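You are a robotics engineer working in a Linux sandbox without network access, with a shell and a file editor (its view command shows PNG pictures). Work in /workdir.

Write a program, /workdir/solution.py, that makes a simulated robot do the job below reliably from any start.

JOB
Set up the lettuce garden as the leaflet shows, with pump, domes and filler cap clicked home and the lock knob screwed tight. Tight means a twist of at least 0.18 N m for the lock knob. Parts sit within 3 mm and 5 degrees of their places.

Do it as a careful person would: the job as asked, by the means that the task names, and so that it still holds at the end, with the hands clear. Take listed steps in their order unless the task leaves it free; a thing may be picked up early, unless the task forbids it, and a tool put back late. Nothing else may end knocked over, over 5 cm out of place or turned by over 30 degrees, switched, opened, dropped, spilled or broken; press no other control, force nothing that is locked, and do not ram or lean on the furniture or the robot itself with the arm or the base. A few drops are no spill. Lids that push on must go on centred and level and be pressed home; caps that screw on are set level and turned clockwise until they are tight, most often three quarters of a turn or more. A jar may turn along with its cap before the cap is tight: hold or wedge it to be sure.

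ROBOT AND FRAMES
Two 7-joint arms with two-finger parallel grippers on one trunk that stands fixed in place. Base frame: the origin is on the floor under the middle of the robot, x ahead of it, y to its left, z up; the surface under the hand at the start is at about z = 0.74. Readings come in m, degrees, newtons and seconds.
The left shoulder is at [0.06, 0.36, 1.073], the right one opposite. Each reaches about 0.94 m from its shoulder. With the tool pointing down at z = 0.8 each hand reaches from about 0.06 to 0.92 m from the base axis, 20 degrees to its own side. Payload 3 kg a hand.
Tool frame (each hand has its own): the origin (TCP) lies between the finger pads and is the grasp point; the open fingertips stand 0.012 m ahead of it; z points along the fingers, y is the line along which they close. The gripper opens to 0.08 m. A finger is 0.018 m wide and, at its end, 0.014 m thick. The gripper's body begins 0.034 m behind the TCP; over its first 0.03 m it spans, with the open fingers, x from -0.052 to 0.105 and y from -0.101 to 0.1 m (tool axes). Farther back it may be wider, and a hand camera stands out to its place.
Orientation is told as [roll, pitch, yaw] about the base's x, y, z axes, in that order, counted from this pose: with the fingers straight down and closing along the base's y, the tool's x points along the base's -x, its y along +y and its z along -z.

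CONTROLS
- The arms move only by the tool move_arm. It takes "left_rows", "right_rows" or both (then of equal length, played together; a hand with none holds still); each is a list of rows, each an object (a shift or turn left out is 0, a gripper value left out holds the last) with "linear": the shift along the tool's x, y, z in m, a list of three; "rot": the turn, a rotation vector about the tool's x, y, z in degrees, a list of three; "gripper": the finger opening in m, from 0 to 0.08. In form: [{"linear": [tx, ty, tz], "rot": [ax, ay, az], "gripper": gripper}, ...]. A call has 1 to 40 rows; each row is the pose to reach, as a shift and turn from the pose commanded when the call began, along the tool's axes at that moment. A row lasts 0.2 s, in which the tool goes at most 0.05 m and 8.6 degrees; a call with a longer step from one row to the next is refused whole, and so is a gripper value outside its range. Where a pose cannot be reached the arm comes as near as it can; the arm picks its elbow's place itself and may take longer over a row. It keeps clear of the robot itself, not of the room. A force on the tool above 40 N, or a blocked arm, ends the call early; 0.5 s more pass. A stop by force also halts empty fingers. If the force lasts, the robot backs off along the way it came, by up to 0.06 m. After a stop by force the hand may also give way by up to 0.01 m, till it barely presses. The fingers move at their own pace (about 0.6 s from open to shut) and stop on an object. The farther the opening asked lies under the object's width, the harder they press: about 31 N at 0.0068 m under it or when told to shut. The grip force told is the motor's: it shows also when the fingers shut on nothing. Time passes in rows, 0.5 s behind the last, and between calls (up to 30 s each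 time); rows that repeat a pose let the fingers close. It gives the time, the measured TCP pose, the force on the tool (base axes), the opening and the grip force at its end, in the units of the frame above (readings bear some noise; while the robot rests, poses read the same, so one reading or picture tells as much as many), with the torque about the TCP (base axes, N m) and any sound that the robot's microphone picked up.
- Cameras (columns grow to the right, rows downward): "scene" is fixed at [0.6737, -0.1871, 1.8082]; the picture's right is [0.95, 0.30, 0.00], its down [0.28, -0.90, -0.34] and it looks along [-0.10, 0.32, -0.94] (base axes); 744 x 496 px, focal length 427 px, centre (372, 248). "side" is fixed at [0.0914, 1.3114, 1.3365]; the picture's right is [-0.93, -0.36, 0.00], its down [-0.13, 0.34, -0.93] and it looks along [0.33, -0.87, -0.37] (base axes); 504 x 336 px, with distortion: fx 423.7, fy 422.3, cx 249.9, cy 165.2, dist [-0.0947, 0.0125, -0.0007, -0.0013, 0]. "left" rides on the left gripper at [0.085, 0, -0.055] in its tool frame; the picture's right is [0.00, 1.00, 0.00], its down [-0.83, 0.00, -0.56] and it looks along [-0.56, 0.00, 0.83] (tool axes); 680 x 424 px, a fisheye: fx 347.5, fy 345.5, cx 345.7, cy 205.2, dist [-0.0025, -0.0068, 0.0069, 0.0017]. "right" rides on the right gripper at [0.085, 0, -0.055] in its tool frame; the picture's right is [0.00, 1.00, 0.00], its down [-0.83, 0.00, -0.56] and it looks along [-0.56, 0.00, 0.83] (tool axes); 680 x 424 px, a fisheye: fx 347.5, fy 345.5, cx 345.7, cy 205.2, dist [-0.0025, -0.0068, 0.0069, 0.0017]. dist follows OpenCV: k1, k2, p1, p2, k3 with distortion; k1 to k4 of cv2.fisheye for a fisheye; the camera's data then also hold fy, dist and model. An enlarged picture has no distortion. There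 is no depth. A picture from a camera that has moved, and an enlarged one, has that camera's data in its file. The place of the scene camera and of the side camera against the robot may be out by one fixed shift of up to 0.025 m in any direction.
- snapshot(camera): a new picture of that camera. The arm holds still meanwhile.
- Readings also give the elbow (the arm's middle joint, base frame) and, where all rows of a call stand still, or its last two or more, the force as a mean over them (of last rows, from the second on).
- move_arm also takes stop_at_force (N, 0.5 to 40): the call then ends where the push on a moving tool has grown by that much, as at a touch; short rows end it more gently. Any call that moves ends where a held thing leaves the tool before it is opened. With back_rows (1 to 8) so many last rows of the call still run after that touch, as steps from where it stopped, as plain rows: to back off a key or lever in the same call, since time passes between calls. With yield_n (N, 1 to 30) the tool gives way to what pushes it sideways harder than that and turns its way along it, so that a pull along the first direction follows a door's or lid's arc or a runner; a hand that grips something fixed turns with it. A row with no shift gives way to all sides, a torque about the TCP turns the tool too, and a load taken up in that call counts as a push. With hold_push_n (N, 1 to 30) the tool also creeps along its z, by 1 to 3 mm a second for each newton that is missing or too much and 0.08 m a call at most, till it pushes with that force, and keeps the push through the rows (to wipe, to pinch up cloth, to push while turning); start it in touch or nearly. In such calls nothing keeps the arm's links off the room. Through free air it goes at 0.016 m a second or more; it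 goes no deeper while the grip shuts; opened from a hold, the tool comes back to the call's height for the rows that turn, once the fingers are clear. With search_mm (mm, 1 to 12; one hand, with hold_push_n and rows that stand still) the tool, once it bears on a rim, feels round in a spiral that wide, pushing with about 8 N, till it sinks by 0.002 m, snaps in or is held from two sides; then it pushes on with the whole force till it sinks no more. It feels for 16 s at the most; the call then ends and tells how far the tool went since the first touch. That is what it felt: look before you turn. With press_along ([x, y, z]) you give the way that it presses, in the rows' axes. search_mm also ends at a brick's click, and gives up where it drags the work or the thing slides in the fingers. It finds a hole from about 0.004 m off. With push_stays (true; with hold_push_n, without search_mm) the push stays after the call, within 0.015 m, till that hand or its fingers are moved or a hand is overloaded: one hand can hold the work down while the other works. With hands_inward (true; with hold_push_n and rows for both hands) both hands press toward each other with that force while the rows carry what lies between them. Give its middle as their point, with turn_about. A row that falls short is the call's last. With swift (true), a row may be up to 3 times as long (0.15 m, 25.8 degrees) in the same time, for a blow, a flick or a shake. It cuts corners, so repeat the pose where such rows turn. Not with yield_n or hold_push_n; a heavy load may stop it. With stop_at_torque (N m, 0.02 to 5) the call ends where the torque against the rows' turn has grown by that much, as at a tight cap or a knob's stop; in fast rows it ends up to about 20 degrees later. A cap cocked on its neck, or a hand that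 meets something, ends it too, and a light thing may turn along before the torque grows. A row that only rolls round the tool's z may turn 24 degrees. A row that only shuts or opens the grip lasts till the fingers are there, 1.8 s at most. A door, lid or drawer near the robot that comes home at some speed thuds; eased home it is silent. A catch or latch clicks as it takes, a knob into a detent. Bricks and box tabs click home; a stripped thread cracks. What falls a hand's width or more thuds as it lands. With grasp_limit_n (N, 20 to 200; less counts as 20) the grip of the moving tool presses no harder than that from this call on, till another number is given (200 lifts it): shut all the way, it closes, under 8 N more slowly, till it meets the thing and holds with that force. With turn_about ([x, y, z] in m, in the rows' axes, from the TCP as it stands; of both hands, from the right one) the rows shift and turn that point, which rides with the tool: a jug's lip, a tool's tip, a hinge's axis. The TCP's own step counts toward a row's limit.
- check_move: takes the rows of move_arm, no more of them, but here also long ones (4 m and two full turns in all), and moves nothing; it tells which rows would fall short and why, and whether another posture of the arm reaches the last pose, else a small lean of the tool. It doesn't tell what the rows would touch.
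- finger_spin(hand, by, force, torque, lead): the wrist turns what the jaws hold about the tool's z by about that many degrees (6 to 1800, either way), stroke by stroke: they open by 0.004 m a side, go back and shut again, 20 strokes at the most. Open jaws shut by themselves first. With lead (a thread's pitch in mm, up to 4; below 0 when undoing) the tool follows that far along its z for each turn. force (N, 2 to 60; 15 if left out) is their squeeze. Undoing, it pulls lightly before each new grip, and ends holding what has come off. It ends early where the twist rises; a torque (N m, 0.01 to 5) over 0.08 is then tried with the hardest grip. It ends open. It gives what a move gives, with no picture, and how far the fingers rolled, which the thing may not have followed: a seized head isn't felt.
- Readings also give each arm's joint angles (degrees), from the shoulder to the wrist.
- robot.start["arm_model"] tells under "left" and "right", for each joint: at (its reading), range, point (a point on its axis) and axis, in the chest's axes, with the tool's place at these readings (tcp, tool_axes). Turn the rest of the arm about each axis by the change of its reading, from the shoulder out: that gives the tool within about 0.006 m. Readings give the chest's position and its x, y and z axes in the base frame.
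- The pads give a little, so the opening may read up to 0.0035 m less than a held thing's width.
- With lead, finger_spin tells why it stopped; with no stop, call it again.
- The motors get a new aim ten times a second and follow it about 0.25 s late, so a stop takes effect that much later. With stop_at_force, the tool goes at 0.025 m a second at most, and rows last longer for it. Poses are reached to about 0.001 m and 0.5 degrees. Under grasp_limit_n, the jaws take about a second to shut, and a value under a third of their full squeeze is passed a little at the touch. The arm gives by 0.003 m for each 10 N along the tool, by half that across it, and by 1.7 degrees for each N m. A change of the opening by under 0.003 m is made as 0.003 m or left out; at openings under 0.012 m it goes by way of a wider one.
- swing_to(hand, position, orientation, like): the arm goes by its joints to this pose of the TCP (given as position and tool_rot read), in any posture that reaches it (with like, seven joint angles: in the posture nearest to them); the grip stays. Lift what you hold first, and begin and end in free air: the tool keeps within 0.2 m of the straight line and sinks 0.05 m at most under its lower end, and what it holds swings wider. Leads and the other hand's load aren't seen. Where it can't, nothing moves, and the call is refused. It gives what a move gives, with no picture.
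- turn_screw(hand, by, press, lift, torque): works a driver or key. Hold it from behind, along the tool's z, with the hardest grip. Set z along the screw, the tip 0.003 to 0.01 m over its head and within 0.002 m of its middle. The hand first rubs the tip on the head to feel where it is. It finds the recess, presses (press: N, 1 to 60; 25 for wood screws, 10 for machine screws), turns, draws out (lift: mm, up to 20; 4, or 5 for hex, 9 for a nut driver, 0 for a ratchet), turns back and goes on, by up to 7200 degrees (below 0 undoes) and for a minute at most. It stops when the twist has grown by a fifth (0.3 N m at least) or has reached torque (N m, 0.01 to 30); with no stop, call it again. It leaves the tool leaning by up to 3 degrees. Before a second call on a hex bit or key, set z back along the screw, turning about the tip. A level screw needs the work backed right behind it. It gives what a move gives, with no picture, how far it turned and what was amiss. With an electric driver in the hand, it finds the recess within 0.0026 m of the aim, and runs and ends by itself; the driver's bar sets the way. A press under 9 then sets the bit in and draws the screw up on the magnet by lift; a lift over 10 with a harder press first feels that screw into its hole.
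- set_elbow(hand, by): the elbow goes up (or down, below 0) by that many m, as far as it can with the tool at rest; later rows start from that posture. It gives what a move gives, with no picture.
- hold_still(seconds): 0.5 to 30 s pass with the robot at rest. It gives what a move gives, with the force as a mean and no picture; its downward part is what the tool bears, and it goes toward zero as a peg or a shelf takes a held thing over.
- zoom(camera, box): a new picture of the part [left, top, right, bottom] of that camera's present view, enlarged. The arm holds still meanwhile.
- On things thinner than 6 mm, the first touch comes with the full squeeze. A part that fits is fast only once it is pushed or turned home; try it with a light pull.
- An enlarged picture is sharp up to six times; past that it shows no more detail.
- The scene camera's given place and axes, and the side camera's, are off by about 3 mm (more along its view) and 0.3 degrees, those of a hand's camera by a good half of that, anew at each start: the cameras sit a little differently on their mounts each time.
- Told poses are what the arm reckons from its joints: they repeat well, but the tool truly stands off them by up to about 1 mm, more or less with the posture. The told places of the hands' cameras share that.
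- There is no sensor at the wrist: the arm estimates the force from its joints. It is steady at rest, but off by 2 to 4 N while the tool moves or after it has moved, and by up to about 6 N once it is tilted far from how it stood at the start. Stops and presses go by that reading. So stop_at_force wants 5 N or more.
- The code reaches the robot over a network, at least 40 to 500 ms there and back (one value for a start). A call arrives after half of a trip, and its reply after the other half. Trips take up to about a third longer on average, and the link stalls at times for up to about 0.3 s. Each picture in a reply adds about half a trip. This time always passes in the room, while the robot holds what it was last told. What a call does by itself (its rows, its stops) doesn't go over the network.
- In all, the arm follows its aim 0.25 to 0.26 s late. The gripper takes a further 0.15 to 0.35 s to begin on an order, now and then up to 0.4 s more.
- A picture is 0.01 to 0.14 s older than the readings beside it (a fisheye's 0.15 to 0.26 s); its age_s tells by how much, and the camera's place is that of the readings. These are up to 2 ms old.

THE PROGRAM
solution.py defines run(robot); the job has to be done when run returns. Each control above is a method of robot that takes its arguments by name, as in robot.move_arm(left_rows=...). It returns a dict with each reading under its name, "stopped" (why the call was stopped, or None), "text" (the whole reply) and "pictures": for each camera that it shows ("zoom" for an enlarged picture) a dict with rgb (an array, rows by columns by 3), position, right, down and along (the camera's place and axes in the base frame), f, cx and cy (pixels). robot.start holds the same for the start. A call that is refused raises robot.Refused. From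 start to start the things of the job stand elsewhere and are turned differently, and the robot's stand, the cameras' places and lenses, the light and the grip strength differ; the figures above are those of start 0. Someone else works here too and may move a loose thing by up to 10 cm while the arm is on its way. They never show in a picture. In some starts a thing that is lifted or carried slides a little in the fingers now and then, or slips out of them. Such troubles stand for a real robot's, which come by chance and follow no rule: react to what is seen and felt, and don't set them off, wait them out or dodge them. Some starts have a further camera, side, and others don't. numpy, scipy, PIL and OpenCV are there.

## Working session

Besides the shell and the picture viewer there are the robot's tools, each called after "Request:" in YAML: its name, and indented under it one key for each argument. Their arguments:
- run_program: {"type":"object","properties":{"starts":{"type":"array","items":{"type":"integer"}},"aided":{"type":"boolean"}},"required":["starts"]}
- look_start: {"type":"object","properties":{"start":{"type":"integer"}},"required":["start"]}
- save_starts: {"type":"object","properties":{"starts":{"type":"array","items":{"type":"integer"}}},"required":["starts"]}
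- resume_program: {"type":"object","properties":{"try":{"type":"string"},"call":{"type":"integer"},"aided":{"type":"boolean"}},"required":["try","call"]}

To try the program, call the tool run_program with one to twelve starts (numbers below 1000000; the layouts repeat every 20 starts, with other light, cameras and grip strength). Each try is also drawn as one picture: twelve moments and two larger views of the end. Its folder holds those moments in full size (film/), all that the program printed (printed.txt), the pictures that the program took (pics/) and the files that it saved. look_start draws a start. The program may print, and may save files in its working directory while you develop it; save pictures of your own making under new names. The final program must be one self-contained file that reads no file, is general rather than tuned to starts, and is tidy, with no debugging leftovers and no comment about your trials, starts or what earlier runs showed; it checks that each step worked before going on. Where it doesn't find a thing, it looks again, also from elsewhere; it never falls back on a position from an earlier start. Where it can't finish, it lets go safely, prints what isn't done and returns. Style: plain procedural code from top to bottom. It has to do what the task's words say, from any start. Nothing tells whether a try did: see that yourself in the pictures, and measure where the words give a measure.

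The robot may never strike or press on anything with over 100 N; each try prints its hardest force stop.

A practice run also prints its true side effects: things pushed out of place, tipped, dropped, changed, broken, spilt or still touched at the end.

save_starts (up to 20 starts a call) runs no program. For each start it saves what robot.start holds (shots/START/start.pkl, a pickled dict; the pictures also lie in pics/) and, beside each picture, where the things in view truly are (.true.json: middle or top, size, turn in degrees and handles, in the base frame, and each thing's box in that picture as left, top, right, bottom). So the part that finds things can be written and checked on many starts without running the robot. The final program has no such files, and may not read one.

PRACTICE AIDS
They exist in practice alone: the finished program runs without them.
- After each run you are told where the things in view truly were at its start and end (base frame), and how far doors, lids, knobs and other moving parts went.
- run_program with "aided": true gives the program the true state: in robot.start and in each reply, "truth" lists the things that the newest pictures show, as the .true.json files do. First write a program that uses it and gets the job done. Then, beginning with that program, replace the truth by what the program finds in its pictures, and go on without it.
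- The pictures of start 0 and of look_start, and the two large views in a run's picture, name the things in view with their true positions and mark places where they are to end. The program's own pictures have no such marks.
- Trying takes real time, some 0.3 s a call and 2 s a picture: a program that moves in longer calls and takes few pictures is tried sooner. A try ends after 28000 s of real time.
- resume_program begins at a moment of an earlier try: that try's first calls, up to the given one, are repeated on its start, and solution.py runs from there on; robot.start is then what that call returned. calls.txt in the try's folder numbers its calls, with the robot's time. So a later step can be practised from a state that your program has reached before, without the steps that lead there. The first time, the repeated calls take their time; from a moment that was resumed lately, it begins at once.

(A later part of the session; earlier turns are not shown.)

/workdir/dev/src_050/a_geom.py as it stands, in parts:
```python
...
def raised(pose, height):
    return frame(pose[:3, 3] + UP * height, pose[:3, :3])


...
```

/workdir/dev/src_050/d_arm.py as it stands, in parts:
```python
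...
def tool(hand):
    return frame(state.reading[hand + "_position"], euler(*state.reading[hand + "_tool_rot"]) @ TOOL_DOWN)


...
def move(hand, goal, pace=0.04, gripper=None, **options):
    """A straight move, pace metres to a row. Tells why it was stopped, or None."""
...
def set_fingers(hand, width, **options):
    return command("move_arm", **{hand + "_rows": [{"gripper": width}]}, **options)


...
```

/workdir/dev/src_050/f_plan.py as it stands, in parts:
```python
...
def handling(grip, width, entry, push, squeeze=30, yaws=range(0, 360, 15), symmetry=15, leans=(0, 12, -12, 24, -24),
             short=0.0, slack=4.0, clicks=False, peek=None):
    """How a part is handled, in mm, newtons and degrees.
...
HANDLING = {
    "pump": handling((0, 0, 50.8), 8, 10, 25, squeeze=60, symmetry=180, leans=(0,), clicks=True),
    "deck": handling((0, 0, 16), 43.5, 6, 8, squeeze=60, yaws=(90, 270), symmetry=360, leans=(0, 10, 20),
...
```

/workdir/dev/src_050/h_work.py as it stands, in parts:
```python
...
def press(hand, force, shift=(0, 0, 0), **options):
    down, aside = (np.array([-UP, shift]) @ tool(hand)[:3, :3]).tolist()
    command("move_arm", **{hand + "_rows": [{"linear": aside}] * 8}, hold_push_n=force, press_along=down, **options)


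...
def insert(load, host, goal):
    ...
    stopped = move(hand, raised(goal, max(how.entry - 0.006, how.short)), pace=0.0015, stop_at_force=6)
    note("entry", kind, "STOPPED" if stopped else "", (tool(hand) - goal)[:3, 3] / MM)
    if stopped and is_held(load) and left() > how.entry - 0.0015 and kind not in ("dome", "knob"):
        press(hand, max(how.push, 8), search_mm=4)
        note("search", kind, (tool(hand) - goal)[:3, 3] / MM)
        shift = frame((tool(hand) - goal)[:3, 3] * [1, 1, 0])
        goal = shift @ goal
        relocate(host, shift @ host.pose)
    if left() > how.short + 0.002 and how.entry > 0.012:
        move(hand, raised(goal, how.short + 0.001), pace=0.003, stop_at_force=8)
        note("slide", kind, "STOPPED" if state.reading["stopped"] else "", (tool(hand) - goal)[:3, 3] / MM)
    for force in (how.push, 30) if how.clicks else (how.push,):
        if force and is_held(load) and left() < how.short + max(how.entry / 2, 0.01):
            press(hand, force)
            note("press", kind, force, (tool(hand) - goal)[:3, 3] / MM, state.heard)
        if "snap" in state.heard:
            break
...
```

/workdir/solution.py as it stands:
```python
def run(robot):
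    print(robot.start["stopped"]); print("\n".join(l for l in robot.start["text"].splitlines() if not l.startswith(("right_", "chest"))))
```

```bash
cd /workdir && cp dev/final_051.py solution.py && grep -h "entry \(pump\|cap\|dome\)" runs/04[789]_start*/log.txt runs/052*/log.txt | awk '{k=$5; z=$NF; gsub(/[\[\]]/,"",z); if (z=="") {z=$(NF-1)}; st=($0~/stopped/)?"stop":"free"; a[k" "st]=a[k" "st]" "z} END{for(k in a) print k, a[k]}' | cut -c1-700; echo; grep -n "sight pump" -A26 runs/049_start141/log.txt | cut -c1-300 | head -50; echo; grep -h "SLID" runs/04[4789]_start*/log.txt runs/052*/log.txt | awk '{print $6}' | sort | uniq -c; grep -h "slipped\|left the" runs/0[2-5]*/printed.txt | sort | uniq -c
```

```text
dome free  2.62 1.67 1.52 1.61 2.06 1.77 2.03 1.73 1.69 2.72 1.4 1.71 1.77 1.81 2.75 1.2356 2.05 1.89 1.8 1.92 2.97 1.56 1.41 1.32 1.53 1.56 1.83 1.6 1.57 0.75 1.19 1.01 1.29 1.51 1.76 1.79 1.44 1.22 1.54 1.78 1.46 1.74 3.12 1.6 1.36 1.37 1.2297 1.26 1.59 1.57 1.31 1.7 2.98 3.06 2. 2.28 1.47 1.53 1.64 1.5 0.907 1.41 1.56 1.42 1.82 1.53 1.87 1.78 3.01 1.82 1.8 2.01 1.87 1.54 2.17 2.81 1.6 1.4 1.34 1.47 0.9544 1.57 1.17 1.44 1.69 1.76 1.84 2.02
pump free  4.38 3.84 3.94 3.49 4.24 4.25 3.17 3.96 4.16 4.4 3.6 4.5 3.16 4. 4.1 3.77 3.88 3.85 4.01 4.13 4.66 3.75
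cap free  0.8348 1.48 1.23 0.82 1.66 0.8013 1.11 1.53 1.7 1.48 1.72 1.41 1.35 1.69 1.0949 1.45 0.66 1.53 1.68 1.55 1.19 1.72

46:#83 v21 c48 sight pump 0.888 [ 0.12 -1.41 -1.87] err -
47-   .84 t=146.6 move_arm {'left_rows': 4} p=[0.752, 0.3069, 0.8322] r=[0.0, -0.1, -42.6] F=[1.3, 0.4, 1.9] M=[0.05, 0.02, 0.15] w=0.0223 g=0.0 E=[0.3339, 0.3421, 1.25] J=[4, 43, 1, 92, -1, 45, -38] STOP=None | 
48-   .85 t=149.0 move_arm {'left_rows': 9, 'stop_at_force': 8} p=[0.7516, 0.3069, 0.7995] r=[0.0, 0.0, -42.6] F=[0.7, 0.7, 1.0] M=[-0.05, -0.06, -0.02] w=0.0223 g=0.1 E=[0.3441, 0.3409, 1.2328] J=[4, 46, 1, 91, -1, 43, -38] STOP=None | 
49-#87 v22 c48 again pump 0.877 0.725 [0.01 0.01 0.03] [-0.1  -0.24  0.22] err -
50-   .88 t=152.3 move_arm {'left_rows': 6, 'stop_at_force': 6} p=[0.7521, 0.307, 0.7942] r=[0.3, 0.2, -42.6] F=[-2.4, 0.7, 4.0] M=[-0.13, -0.19, 0.09] w=0.0225 g=0.9 E=[0.346, 0.3401, 1.2299] J=[4, 47, 1, 91, -1, 42, -37] STOP=None | 
51-   .89 t=153.2 move_arm {'left_rows': 1} p=[0.7521, 0.307, 0.7942] r=[0.3, 0.3, -42.6] F=[-1.7, 0.1, 2.7] M=[-0.12, -0.22, 0.1] w=0.0225 g=0.6 E=[0.346, 0.3401, 1.2299] J=[4, 47, 1, 91, -1, 42, -37] STOP=None | 
52-   .90 t=154.4 move_arm {'left_rows': 1, 'grasp_limit_n': 60} p=[0.7525, 0.3071, 0.7945] r=[0.3, 0.2, -42.6] F=[-0.3, -0.1, 2.7] M=[0.01, -0.19, 0.14] w=0.0074 g=38.8 E=[0.346, 0.3397, 1.2289] J=[4, 47, 1, 91, -1, 42, -37] STOP=None | 
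53-#90 v22 c48 gripped pump 0.0074 [ 0.11 -0.57  1.28]
54-   .91 t=155.9 move_arm {'left_rows': 4} p=[0.7522, 0.3072, 0.8059] r=[0.3, 0.2, -42.6] F=[-1.3, 1.6, -0.6] M=[-0.26, -0.2, 0.14] w=0.0074 g=39.1 E=[0.342, 0.3402, 1.2359] J=[4, 45, 1, 91, -1, 43, -37] STOP=None | 
55-   .92 t=157.6 move_arm {'left_rows': 5} p=[0.7516, 0.307, 0.9106] r=[0.3, 0.3, -42.5] F=[0.8, 0.8, -1.2] M=[0.0, -0.06, 0.0] w=0.0074 g=39.2 E=[0.3089, 0.343, 1.283] J=[4, 35, 1, 92, -1, 53, -37] STOP=None | 
56-   .93 t=160.6 swing_to {'hand': 'left', 'position': [0.6386818498145068, 0.14328101974231716, 0.9099816362897118], 'like': [20.539836023149476, 23.267676199362, 0.0, 111.81704695253633, 0.0, 44.91527684810168, 57.30912761245537], 'orientation': [0.0, 0.0, 36.76929158930591]} p=[0.6385, 0.1437, 0
57-   .94 t=161.9 move_arm {'left_rows': 4} p=[0.639, 0.1426, 0.8328] r=[-0.3, 0.2, 37.2] F=[-0.4, 0.2, 0.6] M=[-0.08, -0.12, 0.2] w=0.0 g=26.9 E=[0.2799, 0.2771, 1.2989] J=[21, 32, 0, 112, 1, 36, 57] STOP=stopped in row 4 (left hand): the held thing left the tool; the commanded pose is now the meas
58-#94 v22 c48 TROUBLE pump the pump has slipped
59-   .95 t=163.2 move_arm {'left_rows': 1} p=[0.6386, 0.1424, 0.8328] r=[-0.3, 0.2, 37.2] F=[-1.3, 0.5, 0.2] M=[-0.08, -0.19, 0.17] w=0.014 g=0.0 E=[0.2799, 0.2771, 1.2999] J=[21, 31, 0, 112, 1, 36, 57] STOP=None | 
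60-   .96 t=166.8 move_arm {'left_rows': 11, 'stop_at_force': 20} p=[0.6388, 0.1422, 0.9025] r=[-0.3, 0.2, 37.2] F=[0.8, 0.3, 1.8] M=[-0.01, -0.02, 0.11] w=0.014 g=0.0 E=[0.251, 0.2879, 1.3278] J=[21, 24, 0, 112, 1, 44, 57] STOP=None | 
61-   .97 t=167.6 move_arm {'right_rows': 1} p=[0.3801, -0.3795, 1.1294] r=[0.0, -0.1, -0.1] F=[-0.1, -1.2, 0.3] M=[0.18, -0.15, 0.1] w=0.08 g=0.1 E=[-0.0999, -0.3511, 1.358] J=[-3, -44, 0, 149, 0, 75, -3] STOP=None | 
62-   .98 t=169.5 move_arm {'left_rows': 6} p=[0.6393, 0.1425, 1.0424] r=[-0.3, 0.2, 37.3] F=[1.3, 0.5, 0.5] M=[-0.13, 0.03, 0.03] w=0.014 g=0.0 E=[0.2039, 0.3059, 1.3609] J=[21, 13, 0, 105, 0, 61, 58] STOP=None | 
63-   .99 t=171.2 swing_to {'hand': 'left', 'position': [0.6455805445034287, 0.14220514242264282, 1.041005631081192], 'like': [18.92100216832581, 23.43646968375912, 0.0, 91.66632256273695, 0.0, 64.89720775350392, 18.92100216832581], 'orientation': [0.0, 14.000000000000007, 0.0]} p=[0.6454, 0.1426, 1
64-   .100 t=172.8 move_arm {'left_rows': 1} p=[0.6461, 0.1417, 1.0421] r=[0.1, 14.0, 0.0] F=[-0.2, 1.7, 0.8] M=[-0.27, -0.13, 0.05] w=0.0796 g=0.2 E=[0.251, 0.3008, 1.331] J=[16, 23, 4, 89, 3, 81, 19] STOP=None | 
65-   .103 t=176.1 swing_to {'hand': 'left', 'position': [0.5606350828795708, 0.1874092275514076, 1.0421], 'like': [18.647308468581812, -4.160942822284198, 0.0, 128.0622922312635, 0.0, 56.0986505910207, -11.352691531418188], 'orientation': [-3.1805546814635168e-15, -4.999999999999981, -30.0]} p=[0.5
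66-   .104 t=177.1 move_arm {'left_rows': 1} p=[0.5609, 0.1864, 1.0269] r=[-0.1, -5.0, -30.1] F=[-0.3, 0.8, 2.3] M=[-0.12, -0.1, 0.1] w=0.0796 g=0.0 E=[0.1249, 0.3359, 1.392] J=[13, -2, 6, 130, 2, 48, -12] STOP=None | 
67-   .107 t=186.4 move_arm {'left_rows': 1} p=[0.5609, 0.1869, 1.0377] r=[-0.1, -5.0, -30.1] F=[2.4, 0.4, 0.2] M=[-0.12, 0.19, 0.14] w=0.0796 g=0.1 E=[0.1198, 0.338, 1.393] J=[13, -3, 6, 129, 2, 50, -12] STOP=None | 
68-   .108 t=188.7 swing_to {'hand': 'left', 'position': [0.6043815542162523, 0.1222580942962074, 1.0383892395251], 'like': [22.225183238945874, 11.465202012301127, 0.0, 108.69609589224544, 0.0, 59.83870209545344, 52.22518323894586], 'orientation': [-3.1805546814635168e-15, 4.999999999999995, 30.0]}
69-   .111 t=202.0 swing_to {'hand': 'left', 'position': [0.6518109245653427, 0.1068174422194926, 1.0387], 'like': [27.436194745472417, 28.09994076691074, 0.0, 85.72271900673128, 0.0, 66.17734022635798, -42.56380525452758], 'orientation': [-6.3611093629270335e-15, 20.000000000000004, -70.0]} p=[0.65
70-   .114 t=227.9 move_arm {'left_rows': 6} p=[0.6521, 0.1065, 1.179] r=[-0.1, 19.9, -70.0] F=[2.5, 0.3, 1.7] M=[-0.3, 0.2, 0.1] w=0.0796 g=0.0 E=[0.2551, 0.246, 1.3089] J=[34, 29, -9, 60, -10, 105, -46] STOP=None | 
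71-   .115 t=230.5 swing_to {'hand': 'left', 'position': [0.48270595810781625, 0.44, 1.1790659423310257], 'like': [-9.5922954214062, -14.743647665103936, 0.0, 119.71573877677753, 0.0, 75.02790888832642, -9.592295421406194], 'orientation': [0.0, 14.000000000000007, 0.0]} p=[0.4824, 0.4396, 1.1792] r=
72-   .118 t=234.3 swing_to {'hand': 'left', 'position': [0.6927059581078162, 0.44, 1.1792], 'like': [-6.67444994094405, 25.621509350216165, 0.0, 68.03526052940336, 0.0, 86.34323012038048, -6.674449940944057], 'orientation': [0.0, 14.000000000000007, 0.0]} p=[0.6922, 0.4402, 1.1793] r=[-0.2, 14.0, -
--
101:#173 v42 c154 sight pump 0.186 [-6.98 -4.4   0.88] err -
102-#173 v42 c154 TROUBLE pump the pump is not where it was
103-   .174 t=334.7 move_arm {'left_rows': 1} p=[0.2967, 0.1803, 0.8603] r=[-0.1, 0.0, 5.1] F=[0.5, 0.5, 1.1] M=[-0.06, -0.04, 0.09] w=0.0796 g=0.0 E=[0.0309, 0.3241, 1.396] J=[14, -16, 31, 174, 23, 22, 27] STOP=None | 
104-   .175 t=338.3 move_arm {'left_rows': 11, 'stop_at_force': 20} p=[0.2973, 0.1806, 0.93] r=[-0.1, 0.0, 5.2] F=[0.5, -0.4, 1.3] M=[0.05, -0.06, -0.02] w=0.0796 g=0.1 E=[-0.061, 0.3568, 1.3761] J=[16, -34, 26, 172, 22, 41, 27] STOP=None | 
105-   .176 t=339.2 move_arm {'right_rows': 1} p=[0.3795, -0.38, 1.1298] r=[0.1, 0.1, 0.1] F=[-1.2, -0.1, -0.6] M=[-0.19, -0.34, 0.0] w=0.08 g=0.1 E=[-0.0991, -0.3509, 1.3582] J=[-3, -44, 0, 149, 0, 75, -4] STOP=None | 
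106-   .177 t=340.9 move_arm {'left_rows': 5} p=[0.2974, 0.1801, 1.0411] r=[-0.1, -0.1, 5.3] F=[0.5, 0.2, -0.4] M=[-0.06, -0.17, 0.12] w=0.0796 g=0.1 E=[-0.127, 0.3829, 1.34] J=[16, -49, 21, 163, 17, 65, 28] STOP=None | 
107-   .178 t=342.6 swing_to {'hand': 'left', 'position': [0.30375465180531125, 0.1805666608047151, 1.041005631081192], 'like': [31.425170372153588, -34.53508262966079, 0.0, 157.2303657401829, 0.0, 57.304716889477916, 31.425170372153588], 'orientation': [0.0, 14.000000000000007, 0.0]} p=[0.3038, 0.1
108-   .181 t=346.4 swing_to {'hand': 'left', 'position': [0.21880919018145323, 0.22577074593347984, 1.041], 'like': [41.19085250871452, -77.14442328357418, 0.0, 175.79557056554592, 0.0, 81.34885271802825, 11.19085250871452], 'orientation': [-3.1805546814635168e-15, -4.999999999999981, -30.0]} p=[0.
109-   .182 t=347.2 move_arm {'left_rows': 1} p=[0.2188, 0.2261, 1.0324] r=[-0.3, -4.7, -30.2] F=[0.9, 0.8, 0.7] M=[-0.14, -0.03, 0.06] w=0.0796 g=0.1 E=[0.1129, 0.681, 1.0971] J=[90, -97, -41, 174, -46, 99, 55] STOP=None | left hand out of reach, approached as far as the arm can: row 1 (row 1: the 
110-   .185 t=357.8 move_arm {'left_rows': 1} p=[0.2186, 0.2262, 1.0382] r=[-0.2, -4.7, -30.3] F=[-0.3, 1.6, 0.1] M=[-0.04, -0.18, -0.03] w=0.0796 g=0.1 E=[0.107, 0.6809, 1.1061] J=[89, -95, -40, 173, -44, 98, 54] STOP=None | 
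111-   .186 t=360.0 swing_to {'hand': 'left', 'position': [0.2625556615181348, 0.16061961267827968, 1.0383892395251], 'like': [41.11928636257253, -47.53598568805337, 0.0, 164.7632819375302, 0.0, 62.772703750523185, 71.11928636257252], 'orientation': [-3.1805546814635168e-15, 4.999999999999995, 30.0]
112-   .189 t=376.7 swing_to {'hand': 'left', 'position': [0.30998503186722526, 0.14517896060156488, 1.0386835213362888], 'like': [45.74755466073365, -23.913972920419397, 0.0, 150.3862474849265, 0.0, 53.5277254354929, -24.252445339266366], 'orientation': [-6.3611093629270335e-15, 20.000000000000004,
113-   .192 t=409.9 move_arm {'left_rows': 6} p=[0.3106, 0.1456, 1.1791] r=[0.2, 20.1, -69.8] F=[1.1, -1.2, 0.3] M=[-0.11, -0.06, -0.03] w=0.0796 g=0.1 E=[-0.0331, 0.383, 1.3849] J=[27, -31, 15, 130, -3, 97, -31] STOP=None | 
114-   .193 t=412.1 swing_to {'hand': 'left', 'position': [0.48270595810781625, 0.44, 1.1790659423310257], 'like': [-9.5922954214062, -14.743647665103936, 0.0, 119.71573877677753, 0.0, 75.02790888832642, -9.592295421406194], 'orientation': [0.0, 14.000000000000007, 0.0]} p=[0.4826, 0.4404, 1.1785] r
115-   .196 t=415.9 swing_to {'hand': 'left', 'position': [0.6927059581078162, 0.44, 1.1790659423310257], 'like': [-6.67444994094405, 25.616289418969338, 0.0, 68.06308159318372, 0.0, 86.32062898784694, -6.674449940944057], 'orientation': [0.0, 14.000000000000007, 0.0]} p=[0.6928, 0.4401, 1.1791] r=[
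116-   .199 t=418.9 swing_to {'hand': 'left', 'position': [0.6888751335852917, 0.17115099238817, 1.1790659423310257], 'like': [15.551602854702644, 30.533585485262634, 0.0, 60.33371456677769, 0.0, 89.1326999479597, 15.551602854702644], 'orientation': [0.0, 14.000000000000007, 0.0]} p=[0.6886, 0.1701,
117-   .202 t=422.7 swing_to {'hand': 'left', 'position': [0.48270595810781625, 0.17, 1.1790659423310257], 'like': [21.904395724332915, -9.470399856651596, 0.0, 114.25162063238757, 0.0, 75.21877922426404, 21.904395724332915], 'orientation': [0.0, 14.000000000000007, 0.0]} p=[0.4826, 0.1696, 1.1792] 
118-   .205 t=426.4 swing_to {'hand': 'left', 'position': [0.4856168991124805, 0.44, 1.1791], 'like': [-11.58756678786306, -29.317956203455864, 0.0, 132.2827431425784, 0.0, 77.0352130608775, -11.587566787863054], 'orientation': [0.0, -10.000000000000002, 0.0]} p=[0.4853, 0.4406, 1.1792] r=[-0.3, -10
119-   .206 t=427.9 move_arm {'left_rows': 4} p=[0.4858, 0.4392, 1.1341] r=[0.3, -9.9, -0.1] F=[0.9, 1.5, 0.8] M=[-0.11, -0.02, 0.07] w=0.0796 g=0.0 E=[-0.0108, 0.3289, 1.3901] J=[-18, -28, 6, 140, 5, 58, -15] STOP=None | 
120-   .209 t=431.4 swing_to {'hand': 'left', 'position': [0.4856168991124805, 0.17, 1.1340725766776374], 'like': [26.005273631368453, -22.12949895026442, 0.0, 132.847001009885, 0.0, 69.28249794037944, 26.00527363136844], 'orientation': [0.0, -10.000000000000002, 0.0]} p=[0.4862, 0.1701, 1.1338] r=[
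121-   .212 t=434.8 swing_to {'hand': 'left', 'position': [0.38, 0.42, 1.1346], 'like': [-10.602357458460602, -42.889106852241326, 0.0, 147.7606509483937, 0.0, 75.12845590384762, -10.602357458460602], 'orientation': [0.0, 0.0, 0.0]} p=[0.3794, 0.4197, 1.1344] r=[0.1, -0.3, -0.2] F=[1.8, -1.2, 1.4] M
122-   .213 t=435.7 move_arm {'left_rows': 1} p=[0.3799, 0.4199, 1.1303] r=[-0.1, 0.2, 0.2] F=[-0.2, -1.1, 2.0] M=[0.13, -0.04, 0.17] w=0.0796 g=0.0 E=[-0.0911, 0.334, 1.3609] J=[-10, -43, 0, 148, 0, 75, -10] STOP=None | 

      2 basket
      1 cap
      4 deck
      5 dome
      2 gauge
      2 hood
      1 knob
      2 plug
      2 post
      2 pump
      4 At the deck: the deck has slipped.
      1 At the deck: the left arm was stopped: stopped in row 4 (left hand): the held thing left the tool; the commanded pose is now the measured one.
      4 At the hood: the hood has slipped.
      1 At the post: the post has left the fingers.
      2 At the post: the post has slipped.
      2 At the pump: the left arm was stopped: stopped in row 5 (left hand): the held thing left the tool; the commanded pose is now the measured one.
      6 At the pump: the pump has left the fingers.
      1 At the pump: the pump has slipped.
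```

```bash
cd /workdir && sed -i 's/if left() > how.short + 0.002 and how.entry > 0.012:/if left() > how.short + 0.002 and how.entry > 0.008:/' src/h_work.py && diff -r src dev/src_050; cat src/[a-z]_*.py | grep -vE '^\s*note\(' > solution.py && cat >> solution.py <<'E'

def run(robot):
    state.robot, state.reading = robot, robot.start
    def show(tag): r = state.reading; print(tag, r["left_position"], r["left_wrist_force"], r["stopped"], state.heard)
    show("start")
    t = tool("left"); move("left", raised(t, 0.7968 + 0.001 - t[2, 3]), pace=0.003, stop_at_force=8); show("touch")
    press("left", 25); show("press")
    set_fingers("left", 0.022); move("left", raised(tool("left"), 0.06), pace=0.02)
E
```

```text
diff -r src/h_work.py dev/src_050/h_work.py
218c218
<     if left() > how.short + 0.002 and how.entry > 0.008:
---
>     if left() > how.short + 0.002 and how.entry > 0.012:
```

Request:
resume_program:
  try: "051_start153"
  call: 102

```text
start 153: the program ran to its end; ended at 191 s after 4 calls; force stops 1, the hardest at 40 N; side effects: none; picture: runs/055_start153/film.png
truly, at the start (base frame, m): garden base middle [0.57, 0.023, 0.782], turned 3.0 degrees; grow deck middle [0.613, 0.307, 0.757], turned -91.0 degrees; water gauge middle [0.575, 0.168, 0.785], turned -91.0 degrees; grow basket middle [0.514, 0.38, 0.771], turned -91.0 degrees; seed plug middle [0.455, 0.381, 0.774], turned -91.0 degrees; grow basket middle [0.513, 0.312, 0.771], turned -91.0 degrees; seed plug middle [0.454, 0.313, 0.774], turned -91.0 degrees; grow basket middle [0.513, 0.244, 0.771], turned -91.0 degrees; seed plug middle [0.454, 0.245, 0.774], turned -91.0 degrees; grow basket middle [0.512, 0.176, 0.771], turned -91.0 degrees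; seed plug middle [0.453, 0.177, 0.774], turned -91.0 degrees; lamp post middle [0.663, -0.426, 0.859], turned -94.0 degrees; lamp hood middle [0.625, -0.281, 0.757], turned -94.0 degrees; water pump middle [0.64, 0.167, 0.768], turned -91.0 degrees; grow dome middle [0.603, -0.114, 0.758], turned -65.0 degrees; grow dome middle [0.49, -0.261, 0.762], turned -94.0 degrees
truly, at the end (base frame, m): garden base middle [0.57, 0.023, 0.782], turned 3.0 degrees; grow deck middle [0.613, 0.307, 0.757], turned -91.0 degrees; water gauge middle [0.575, 0.168, 0.785], turned -91.0 degrees; grow basket middle [0.514, 0.38, 0.771], turned -91.0 degrees; seed plug middle [0.455, 0.381, 0.774], turned -91.0 degrees; grow basket middle [0.513, 0.312, 0.771], turned -91.0 degrees; seed plug middle [0.454, 0.313, 0.774], turned -91.0 degrees; grow basket middle [0.513, 0.244, 0.771], turned -91.0 degrees; seed plug middle [0.454, 0.245, 0.774], turned -91.0 degrees; grow basket middle [0.512, 0.176, 0.771], turned -91.0 degrees; seed plug middle [0.453, 0.177, 0.774], turned -91.0 degrees; lamp post middle [0.663, -0.426, 0.859], turned -94.0 degrees; lamp hood middle [0.625, -0.281, 0.757], turned -94.0 degrees; water pump middle [0.571, 0.009, 0.77], turned 3.0 degrees; grow dome middle [0.603, -0.114, 0.758], turned -65.0 degrees; grow dome middle [0.49, -0.261, 0.762], turned -94.0 degrees
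start [0.5711, 0.0079, 0.8004] [0.2, 1.4, 0.7] None 
touch [0.571, 0.0081, 0.7984] [0.5, 2.0, -0.7] None 
press [0.5711, 0.0079, 0.7969] [-1.5, 3.1, 0.1] stopped in row 3 (left hand): the force on the tool passed its limit at 40 N (the readings are from after the stop); the commanded pose is now the measured one heard: snap
```

Request:
resume_program:
  try: "051_start159"
  call: 102

```text
start 159: the program ran to its end; ended at 176 s after 4 calls; force stops 0; side effects: none; picture: runs/056_start159/film.png
truly, at the start (base frame, m): garden base middle [0.703, -0.005, 0.782], turned 27.0 degrees; grow deck middle [0.762, 0.315, 0.757], turned -90.0 degrees; water gauge middle [0.725, 0.175, 0.785], turned -90.0 degrees; grow basket middle [0.662, 0.387, 0.771], turned -90.0 degrees; seed plug middle [0.603, 0.387, 0.774], turned -90.0 degrees; grow basket middle [0.662, 0.319, 0.771], turned -90.0 degrees; seed plug middle [0.603, 0.319, 0.774], turned -90.0 degrees; grow basket middle [0.662, 0.251, 0.771], turned -90.0 degrees; seed plug middle [0.603, 0.251, 0.774], turned -90.0 degrees; grow basket middle [0.662, 0.183, 0.771], turned -90.0 degrees; seed plug middle [0.603, 0.183, 0.774], turned -90.0 degrees; lamp post middle [0.801, -0.421, 0.859], turned -86.0 degrees; lamp hood middle [0.744, -0.283, 0.757], turned -86.0 degrees; water pump middle [0.79, 0.175, 0.768], turned -90.0 degrees; grow dome middle [0.602, -0.216, 0.762], turned -86.0 degrees; grow dome middle [0.607, -0.281, 0.762], turned -86.0 degrees
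truly, at the end (base frame, m): garden base middle [0.703, -0.005, 0.782], turned 27.0 degrees; grow deck middle [0.762, 0.315, 0.757], turned -90.0 degrees; water gauge middle [0.725, 0.175, 0.785], turned -90.0 degrees; grow basket middle [0.662, 0.387, 0.771], turned -90.0 degrees; seed plug middle [0.603, 0.387, 0.774], turned -90.0 degrees; grow basket middle [0.662, 0.319, 0.771], turned -90.0 degrees; seed plug middle [0.603, 0.319, 0.774], turned -90.0 degrees; grow basket middle [0.662, 0.251, 0.771], turned -90.0 degrees; seed plug middle [0.603, 0.251, 0.774], turned -90.0 degrees; grow basket middle [0.662, 0.183, 0.771], turned -90.0 degrees; seed plug middle [0.603, 0.183, 0.774], turned -90.0 degrees; lamp post middle [0.801, -0.421, 0.859], turned -86.0 degrees; lamp hood middle [0.744, -0.283, 0.757], turned -86.0 degrees; water pump middle [0.709, -0.018, 0.77], turned -153.0 degrees; grow dome middle [0.602, -0.216, 0.762], turned -86.0 degrees; grow dome middle [0.607, -0.281, 0.762], turned -86.0 degrees
start [0.7105, -0.0178, 0.8] [-0.5, 0.5, -0.4] None 
touch [0.7103, -0.0174, 0.7984] [-0.2, 0.9, -0.3] None 
press [0.7111, -0.0174, 0.7967] [-9.5, 7.2, 24.0] None heard: snap
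```

```bash
cd /workdir && cp dev/src_050/h_work.py src/h_work.py && cat src/[a-z]_*.py | grep -vE '^\s*note\(' > solution.py && cat >> solution.py <<'E'

def run(robot):
    state.robot, state.reading = robot, robot.start
    def show(tag): r = state.reading; print(tag, r["left_position"], r["left_wrist_force"], r["stopped"], state.heard)
    show("start")
    press("left", 10); show("touch")
    press("left", 25); show("press")
    set_fingers("left", 0.022); move("left", raised(tool("left"), 0.06), pace=0.02)
E
sed -n 198,236p src/h_work.py
```

```text
def insert(load, host, goal):
    """Feels the load into its place and presses it home. A basket that the press has dragged aside is slid back."""
    hand, kind, how = load.hand, load.thing.kind, HANDLING[load.thing.kind]

    def left():
        return tool(hand)[2, 3] - goal[2, 3]

    go(hand, raised(goal, how.entry + 0.015), pace=0.02)
    go(hand, raised(goal, how.entry + 0.003), pace=0.004, stop_at_force=8)
    state.heard = ""
    stopped = move(hand, raised(goal, max(how.entry - 0.006, how.short)), pace=0.0015, stop_at_force=6)
    note("entry", kind, "STOPPED" if stopped else "", (tool(hand) - goal)[:3, 3] / MM)
    if stopped and is_held(load) and left() > how.entry - 0.0015 and kind not in ("dome", "knob"):
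        press(hand, max(how.push, 8), search_mm=4)
        note("search", kind, (tool(hand) - goal)[:3, 3] / MM)
        shift = frame((tool(hand) - goal)[:3, 3] * [1, 1, 0])
        goal = shift @ goal
        relocate(host, shift @ host.pose)
    if left() > how.short + 0.002 and how.entry > 0.012:
        move(hand, raised(goal, how.short + 0.001), pace=0.003, stop_at_force=8)
        note("slide", kind, "STOPPED" if state.reading["stopped"] else "", (tool(hand) - goal)[:3, 3] / MM)
    for force in (how.push, 30) if how.clicks else (how.push,):
        if force and is_held(load) and left() < how.short + max(how.entry / 2, 0.01):
            press(hand, force)
            note("press", kind, force, (tool(hand) - goal)[:3, 3] / MM, state.heard)
        if "snap" in state.heard:
            break
    if how.clicks and "snap" not in state.heard:
        raise Trouble(f"the {kind} did not click home")
    if not how.clicks and not -6 * MM < left() - how.short < max(how.slack, how.entry / 6):
        raise Trouble(f"the {kind} did not come to rest on its seat")
    if kind == "dome":
        press(hand, 5, shift=(goal - tool(hand))[:3, 3] * [1, 1, 0])
        note("centred", kind, (tool(hand) - goal)[:3, 3] / MM)


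def screw_down(hand):
```

Request:
resume_program:
  try: "051_start153"
  call: 102

```text
start 153: the program ran to its end; ended at 192 s after 4 calls; force stops 1, the hardest at 40 N; side effects: none; picture: runs/057_start153/film.png
truly, at the start (base frame, m): garden base middle [0.57, 0.023, 0.782], turned 3.0 degrees; grow deck middle [0.613, 0.307, 0.757], turned -91.0 degrees; water gauge middle [0.575, 0.168, 0.785], turned -91.0 degrees; grow basket middle [0.514, 0.38, 0.771], turned -91.0 degrees; seed plug middle [0.455, 0.381, 0.774], turned -91.0 degrees; grow basket middle [0.513, 0.312, 0.771], turned -91.0 degrees; seed plug middle [0.454, 0.313, 0.774], turned -91.0 degrees; grow basket middle [0.513, 0.244, 0.771], turned -91.0 degrees; seed plug middle [0.454, 0.245, 0.774], turned -91.0 degrees; grow basket middle [0.512, 0.176, 0.771], turned -91.0 degrees; seed plug middle [0.453, 0.177, 0.774], turned -91.0 degrees; lamp post middle [0.663, -0.426, 0.859], turned -94.0 degrees; lamp hood middle [0.625, -0.281, 0.757], turned -94.0 degrees; water pump middle [0.64, 0.167, 0.768], turned -91.0 degrees; grow dome middle [0.603, -0.114, 0.758], turned -65.0 degrees; grow dome middle [0.49, -0.261, 0.762], turned -94.0 degrees
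truly, at the end (base frame, m): garden base middle [0.57, 0.023, 0.782], turned 3.0 degrees; grow deck middle [0.613, 0.307, 0.757], turned -91.0 degrees; water gauge middle [0.575, 0.168, 0.785], turned -91.0 degrees; grow basket middle [0.514, 0.38, 0.771], turned -91.0 degrees; seed plug middle [0.455, 0.381, 0.774], turned -91.0 degrees; grow basket middle [0.513, 0.312, 0.771], turned -91.0 degrees; seed plug middle [0.454, 0.313, 0.774], turned -91.0 degrees; grow basket middle [0.513, 0.244, 0.771], turned -91.0 degrees; seed plug middle [0.454, 0.245, 0.774], turned -91.0 degrees; grow basket middle [0.512, 0.176, 0.771], turned -91.0 degrees; seed plug middle [0.453, 0.177, 0.774], turned -91.0 degrees; lamp post middle [0.663, -0.426, 0.859], turned -94.0 degrees; lamp hood middle [0.625, -0.281, 0.757], turned -94.0 degrees; water pump middle [0.571, 0.009, 0.77], turned 3.0 degrees; grow dome middle [0.603, -0.114, 0.758], turned -65.0 degrees; grow dome middle [0.49, -0.261, 0.762], turned -94.0 degrees
start [0.5711, 0.0079, 0.8004] [0.2, 1.4, 0.7] None 
touch [0.5715, 0.0077, 0.798] [-1.1, 3.9, 8.7] None 
press [0.5714, 0.0082, 0.7971] [-0.8, 3.3, 1.1] stopped in row 3 (left hand): the force on the tool passed its limit at 40 N (the readings are from after the stop); the commanded pose is now the measured one heard: snap
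```

Request:
resume_program:
  try: "051_start159"
  call: 102

```text
start 159: the program ran to its end; ended at 177 s after 4 calls; force stops 0; side effects: none; picture: runs/058_start159/film.png
truly, at the start (base frame, m): garden base middle [0.703, -0.005, 0.782], turned 27.0 degrees; grow deck middle [0.762, 0.315, 0.757], turned -90.0 degrees; water gauge middle [0.725, 0.175, 0.785], turned -90.0 degrees; grow basket middle [0.662, 0.387, 0.771], turned -90.0 degrees; seed plug middle [0.603, 0.387, 0.774], turned -90.0 degrees; grow basket middle [0.662, 0.319, 0.771], turned -90.0 degrees; seed plug middle [0.603, 0.319, 0.774], turned -90.0 degrees; grow basket middle [0.662, 0.251, 0.771], turned -90.0 degrees; seed plug middle [0.603, 0.251, 0.774], turned -90.0 degrees; grow basket middle [0.662, 0.183, 0.771], turned -90.0 degrees; seed plug middle [0.603, 0.183, 0.774], turned -90.0 degrees; lamp post middle [0.801, -0.421, 0.859], turned -86.0 degrees; lamp hood middle [0.744, -0.283, 0.757], turned -86.0 degrees; water pump middle [0.79, 0.175, 0.768], turned -90.0 degrees; grow dome middle [0.602, -0.216, 0.762], turned -86.0 degrees; grow dome middle [0.607, -0.281, 0.762], turned -86.0 degrees
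truly, at the end (base frame, m): garden base middle [0.703, -0.005, 0.782], turned 27.0 degrees; grow deck middle [0.762, 0.315, 0.757], turned -90.0 degrees; water gauge middle [0.725, 0.175, 0.785], turned -90.0 degrees; grow basket middle [0.662, 0.387, 0.771], turned -90.0 degrees; seed plug middle [0.603, 0.387, 0.774], turned -90.0 degrees; grow basket middle [0.662, 0.319, 0.771], turned -90.0 degrees; seed plug middle [0.603, 0.319, 0.774], turned -90.0 degrees; grow basket middle [0.662, 0.251, 0.771], turned -90.0 degrees; seed plug middle [0.603, 0.251, 0.774], turned -90.0 degrees; grow basket middle [0.662, 0.183, 0.771], turned -90.0 degrees; seed plug middle [0.603, 0.183, 0.774], turned -90.0 degrees; lamp post middle [0.801, -0.421, 0.859], turned -86.0 degrees; lamp hood middle [0.744, -0.283, 0.757], turned -86.0 degrees; water pump middle [0.709, -0.018, 0.77], turned -153.0 degrees; grow dome middle [0.602, -0.216, 0.762], turned -86.0 degrees; grow dome middle [0.607, -0.281, 0.762], turned -86.0 degrees
start [0.7105, -0.0178, 0.8] [-0.5, 0.5, -0.4] None 
touch [0.7111, -0.0179, 0.7977] [-2.4, 2.6, 9.5] None 
press [0.7111, -0.0176, 0.797] [-9.5, 7.2, 23.5] None heard: snap
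```

```bash
cd /workdir && cat src/[a-z]_*.py | grep -vE '^\s*note\(' > solution.py && cat >> solution.py <<'E'

def run(robot):
    state.robot, state.reading = robot, robot.start
    def show(tag): r = state.reading; print(tag, r["left_position"], r["left_wrist_force"], r["stopped"], state.heard)
    show("start")
    for f in (10, 13, 16, 19, 22, 25):
        press("left", f); show(f)
    set_fingers("left", 0.022); move("left", raised(tool("left"), 0.06), pace=0.02)
E
```

```text
(no output)
```

Request:
resume_program:
  try: "051_start153"
  call: 102

```text
start 153: the program ran to its end; ended at 203 s after 8 calls; force stops 0; side effects: none; picture: runs/059_start153/film.png
truly, at the start (base frame, m): garden base middle [0.57, 0.023, 0.782], turned 3.0 degrees; grow deck middle [0.613, 0.307, 0.757], turned -91.0 degrees; water gauge middle [0.575, 0.168, 0.785], turned -91.0 degrees; grow basket middle [0.514, 0.38, 0.771], turned -91.0 degrees; seed plug middle [0.455, 0.381, 0.774], turned -91.0 degrees; grow basket middle [0.513, 0.312, 0.771], turned -91.0 degrees; seed plug middle [0.454, 0.313, 0.774], turned -91.0 degrees; grow basket middle [0.513, 0.244, 0.771], turned -91.0 degrees; seed plug middle [0.454, 0.245, 0.774], turned -91.0 degrees; grow basket middle [0.512, 0.176, 0.771], turned -91.0 degrees; seed plug middle [0.453, 0.177, 0.774], turned -91.0 degrees; lamp post middle [0.663, -0.426, 0.859], turned -94.0 degrees; lamp hood middle [0.625, -0.281, 0.757], turned -94.0 degrees; water pump middle [0.64, 0.167, 0.768], turned -91.0 degrees; grow dome middle [0.603, -0.114, 0.758], turned -65.0 degrees; grow dome middle [0.49, -0.261, 0.762], turned -94.0 degrees
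truly, at the end (base frame, m): garden base middle [0.57, 0.023, 0.782], turned 3.0 degrees; grow deck middle [0.613, 0.307, 0.757], turned -91.0 degrees; water gauge middle [0.575, 0.168, 0.785], turned -91.0 degrees; grow basket middle [0.514, 0.38, 0.771], turned -91.0 degrees; seed plug middle [0.455, 0.381, 0.774], turned -91.0 degrees; grow basket middle [0.513, 0.312, 0.771], turned -91.0 degrees; seed plug middle [0.454, 0.313, 0.774], turned -91.0 degrees; grow basket middle [0.513, 0.244, 0.771], turned -91.0 degrees; seed plug middle [0.454, 0.245, 0.774], turned -91.0 degrees; grow basket middle [0.512, 0.176, 0.771], turned -91.0 degrees; seed plug middle [0.453, 0.177, 0.774], turned -91.0 degrees; lamp post middle [0.663, -0.426, 0.859], turned -94.0 degrees; lamp hood middle [0.625, -0.281, 0.757], turned -94.0 degrees; water pump middle [0.571, 0.009, 0.77], turned 3.0 degrees; grow dome middle [0.603, -0.114, 0.758], turned -65.0 degrees; grow dome middle [0.49, -0.261, 0.762], turned -94.0 degrees
start [0.5711, 0.0079, 0.8004] [0.2, 1.4, 0.7] None 
10 [0.5715, 0.0077, 0.798] [-1.1, 3.9, 8.7] None 
13 [0.5716, 0.0078, 0.798] [-1.5, 2.4, 11.2] None 
16 [0.5718, 0.0075, 0.7978] [-3.2, 4.9, 15.3] None 
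19 [0.5712, 0.0078, 0.797] [-4.7, 6.7, 17.4] None heard: snap
22 [0.5712, 0.0078, 0.797] [-5.5, 7.4, 19.6] None heard: snap
25 [0.5712, 0.0077, 0.797] [-7.1, 8.5, 23.6] None heard: snap
```

Request:
resume_program:
  try: "051_start159"
  call: 102

```text
start 159: the program ran to its end; ended at 186 s after 8 calls; force stops 0; side effects: none; picture: runs/060_start159/film.png
truly, at the start (base frame, m): garden base middle [0.703, -0.005, 0.782], turned 27.0 degrees; grow deck middle [0.762, 0.315, 0.757], turned -90.0 degrees; water gauge middle [0.725, 0.175, 0.785], turned -90.0 degrees; grow basket middle [0.662, 0.387, 0.771], turned -90.0 degrees; seed plug middle [0.603, 0.387, 0.774], turned -90.0 degrees; grow basket middle [0.662, 0.319, 0.771], turned -90.0 degrees; seed plug middle [0.603, 0.319, 0.774], turned -90.0 degrees; grow basket middle [0.662, 0.251, 0.771], turned -90.0 degrees; seed plug middle [0.603, 0.251, 0.774], turned -90.0 degrees; grow basket middle [0.662, 0.183, 0.771], turned -90.0 degrees; seed plug middle [0.603, 0.183, 0.774], turned -90.0 degrees; lamp post middle [0.801, -0.421, 0.859], turned -86.0 degrees; lamp hood middle [0.744, -0.283, 0.757], turned -86.0 degrees; water pump middle [0.79, 0.175, 0.768], turned -90.0 degrees; grow dome middle [0.602, -0.216, 0.762], turned -86.0 degrees; grow dome middle [0.607, -0.281, 0.762], turned -86.0 degrees
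truly, at the end (base frame, m): garden base middle [0.703, -0.005, 0.782], turned 27.0 degrees; grow deck middle [0.762, 0.315, 0.757], turned -90.0 degrees; water gauge middle [0.725, 0.175, 0.785], turned -90.0 degrees; grow basket middle [0.662, 0.387, 0.771], turned -90.0 degrees; seed plug middle [0.603, 0.387, 0.774], turned -90.0 degrees; grow basket middle [0.662, 0.319, 0.771], turned -90.0 degrees; seed plug middle [0.603, 0.319, 0.774], turned -90.0 degrees; grow basket middle [0.662, 0.251, 0.771], turned -90.0 degrees; seed plug middle [0.603, 0.251, 0.774], turned -90.0 degrees; grow basket middle [0.662, 0.183, 0.771], turned -90.0 degrees; seed plug middle [0.603, 0.183, 0.774], turned -90.0 degrees; lamp post middle [0.801, -0.421, 0.859], turned -86.0 degrees; lamp hood middle [0.744, -0.283, 0.757], turned -86.0 degrees; water pump middle [0.71, -0.018, 0.77], turned -153.0 degrees; grow dome middle [0.602, -0.216, 0.762], turned -86.0 degrees; grow dome middle [0.607, -0.281, 0.762], turned -86.0 degrees
start [0.7105, -0.0178, 0.8] [-0.5, 0.5, -0.4] None 
10 [0.7111, -0.0179, 0.7977] [-2.4, 2.6, 9.5] None 
13 [0.7114, -0.0179, 0.7977] [-4.4, 3.7, 13.0] None 
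16 [0.7116, -0.0179, 0.7976] [-5.4, 4.2, 14.9] None 
19 [0.7109, -0.0177, 0.7969] [-6.9, 5.4, 18.2] None heard: snap
22 [0.7109, -0.0177, 0.7969] [-9.0, 6.7, 21.9] None heard: snap
25 [0.711, -0.0177, 0.7969] [-9.8, 7.2, 23.8] None heard: snap
```

```bash
cd /workdir && grep -h " press \(pump\|cap\|dome\)" runs/0[2-5]*/log.txt | awk '{print $5,$6, ($0~/snap/)?"snap":"none"}' | sort | uniq -c
python - <<'E'
import re
p='/workdir/src/h_work.py'; s=open(p).read()
s=s.replace("for force in (how.push, 30) if how.clicks else (how.push,):","for force in [*range(how.push, 30, 5), 30] if how.clicks else [how.push]:")
s=s.replace('''    """Feels the load into its place and presses it home. A basket that the press has dragged aside is slid back."""''','''    """Feels the load into its place and presses it home, harder by steps if it has to click.

    A basket that the press on its dome has dragged aside is slid back.
    """''')
open(p,'w').write(s)
p='/workdir/src/f_plan.py'; s=open(p).read()
s=s.replace('handling((0, 0, 50.8), 8, 10, 25,','handling((0, 0, 50.8), 8, 10, 15,')
open(p,'w').write(s)
E
diff -r src dev/src_050
cat src/[a-z]_*.py | grep -vE '^\s*note\(' > solution.py && cat >> solution.py <<'E'

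def run(robot):
    state.robot, state.reading = robot, robot.start
    def show(tag): r = state.reading; print(tag, r["left_position"], r["left_wrist_force"], r["stopped"], state.heard)
    show("start")
    for f in (15, 20, 25, 30):
        press("left", f); show(f)
        if state.heard: break
    set_fingers("left", 0.022); move("left", raised(tool("left"), 0.06), pace=0.02)
E
```

```text
     80 cap 22 snap
    320 dome 20 snap
      4 pump 25 none
     86 pump 25 snap
      4 pump 30 none
diff -r src/f_plan.py dev/src_050/f_plan.py
19c19
<     "pump": handling((0, 0, 50.8), 8, 10, 15, squeeze=60, symmetry=180, leans=(0,), clicks=True),
---
>     "pump": handling((0, 0, 50.8), 8, 10, 25, squeeze=60, symmetry=180, leans=(0,), clicks=True),
diff -r src/h_work.py dev/src_050/h_work.py
201,204c201
<     """Feels the load into its place and presses it home, harder by steps if it has to click.
< 
<     A basket that the press on its dome has dragged aside is slid back.
<     """
---
>     """Feels the load into its place and presses it home. A basket that the press has dragged aside is slid back."""
224c221
<     for force in [*range(how.push, 30, 5), 30] if how.clicks else [how.push]:
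---
>     for force in (how.push, 30) if how.clicks else (how.push,):
```

Request:
resume_program:
  try: "051_start153"
  call: 102

```text
start 153: the program ran to its end; ended at 194 s after 4 calls; force stops 0; side effects: none; picture: runs/061_start153/film.png
truly, at the start (base frame, m): garden base middle [0.57, 0.023, 0.782], turned 3.0 degrees; grow deck middle [0.613, 0.307, 0.757], turned -91.0 degrees; water gauge middle [0.575, 0.168, 0.785], turned -91.0 degrees; grow basket middle [0.514, 0.38, 0.771], turned -91.0 degrees; seed plug middle [0.455, 0.381, 0.774], turned -91.0 degrees; grow basket middle [0.513, 0.312, 0.771], turned -91.0 degrees; seed plug middle [0.454, 0.313, 0.774], turned -91.0 degrees; grow basket middle [0.513, 0.244, 0.771], turned -91.0 degrees; seed plug middle [0.454, 0.245, 0.774], turned -91.0 degrees; grow basket middle [0.512, 0.176, 0.771], turned -91.0 degrees; seed plug middle [0.453, 0.177, 0.774], turned -91.0 degrees; lamp post middle [0.663, -0.426, 0.859], turned -94.0 degrees; lamp hood middle [0.625, -0.281, 0.757], turned -94.0 degrees; water pump middle [0.64, 0.167, 0.768], turned -91.0 degrees; grow dome middle [0.603, -0.114, 0.758], turned -65.0 degrees; grow dome middle [0.49, -0.261, 0.762], turned -94.0 degrees
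truly, at the end (base frame, m): garden base middle [0.57, 0.023, 0.782], turned 3.0 degrees; grow deck middle [0.613, 0.307, 0.757], turned -91.0 degrees; water gauge middle [0.575, 0.168, 0.785], turned -91.0 degrees; grow basket middle [0.514, 0.38, 0.771], turned -91.0 degrees; seed plug middle [0.455, 0.381, 0.774], turned -91.0 degrees; grow basket middle [0.513, 0.312, 0.771], turned -91.0 degrees; seed plug middle [0.454, 0.313, 0.774], turned -91.0 degrees; grow basket middle [0.513, 0.244, 0.771], turned -91.0 degrees; seed plug middle [0.454, 0.245, 0.774], turned -91.0 degrees; grow basket middle [0.512, 0.176, 0.771], turned -91.0 degrees; seed plug middle [0.453, 0.177, 0.774], turned -91.0 degrees; lamp post middle [0.663, -0.426, 0.859], turned -94.0 degrees; lamp hood middle [0.625, -0.281, 0.757], turned -94.0 degrees; water pump middle [0.571, 0.009, 0.77], turned 3.0 degrees; grow dome middle [0.603, -0.114, 0.758], turned -65.0 degrees; grow dome middle [0.49, -0.261, 0.762], turned -94.0 degrees
start [0.5711, 0.0079, 0.8004] [0.2, 1.4, 0.7] None 
15 [0.5716, 0.0078, 0.7979] [-2.0, 3.2, 12.9] None 
20 [0.5714, 0.0081, 0.7971] [-4.7, 6.5, 19.0] None heard: snap
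```

Request:
resume_program:
  try: "051_start159"
  call: 102

```text
start 159: the program ran to its end; ended at 176 s after 4 calls; force stops 1, the hardest at 40 N; side effects: none; picture: runs/062_start159/film.png
truly, at the start (base frame, m): garden base middle [0.703, -0.005, 0.782], turned 27.0 degrees; grow deck middle [0.762, 0.315, 0.757], turned -90.0 degrees; water gauge middle [0.725, 0.175, 0.785], turned -90.0 degrees; grow basket middle [0.662, 0.387, 0.771], turned -90.0 degrees; seed plug middle [0.603, 0.387, 0.774], turned -90.0 degrees; grow basket middle [0.662, 0.319, 0.771], turned -90.0 degrees; seed plug middle [0.603, 0.319, 0.774], turned -90.0 degrees; grow basket middle [0.662, 0.251, 0.771], turned -90.0 degrees; seed plug middle [0.603, 0.251, 0.774], turned -90.0 degrees; grow basket middle [0.662, 0.183, 0.771], turned -90.0 degrees; seed plug middle [0.603, 0.183, 0.774], turned -90.0 degrees; lamp post middle [0.801, -0.421, 0.859], turned -86.0 degrees; lamp hood middle [0.744, -0.283, 0.757], turned -86.0 degrees; water pump middle [0.79, 0.175, 0.768], turned -90.0 degrees; grow dome middle [0.602, -0.216, 0.762], turned -86.0 degrees; grow dome middle [0.607, -0.281, 0.762], turned -86.0 degrees
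truly, at the end (base frame, m): garden base middle [0.703, -0.005, 0.782], turned 27.0 degrees; grow deck middle [0.762, 0.315, 0.757], turned -90.0 degrees; water gauge middle [0.725, 0.175, 0.785], turned -90.0 degrees; grow basket middle [0.662, 0.387, 0.771], turned -90.0 degrees; seed plug middle [0.603, 0.387, 0.774], turned -90.0 degrees; grow basket middle [0.662, 0.319, 0.771], turned -90.0 degrees; seed plug middle [0.603, 0.319, 0.774], turned -90.0 degrees; grow basket middle [0.662, 0.251, 0.771], turned -90.0 degrees; seed plug middle [0.603, 0.251, 0.774], turned -90.0 degrees; grow basket middle [0.662, 0.183, 0.771], turned -90.0 degrees; seed plug middle [0.603, 0.183, 0.774], turned -90.0 degrees; lamp post middle [0.801, -0.421, 0.859], turned -86.0 degrees; lamp hood middle [0.744, -0.283, 0.757], turned -86.0 degrees; water pump middle [0.709, -0.018, 0.77], turned -153.0 degrees; grow dome middle [0.602, -0.216, 0.762], turned -86.0 degrees; grow dome middle [0.607, -0.281, 0.762], turned -86.0 degrees
start [0.7105, -0.0178, 0.8] [-0.5, 0.5, -0.4] None 
15 [0.7114, -0.0178, 0.7977] [-4.5, 3.0, 14.5] None 
20 [0.711, -0.0175, 0.797] [-5.1, 2.2, 0.7] stopped in row 4 (left hand): the force on the tool passed its limit at 40 N (the readings are from after the stop); the commanded pose is now the measured one heard: snap
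```

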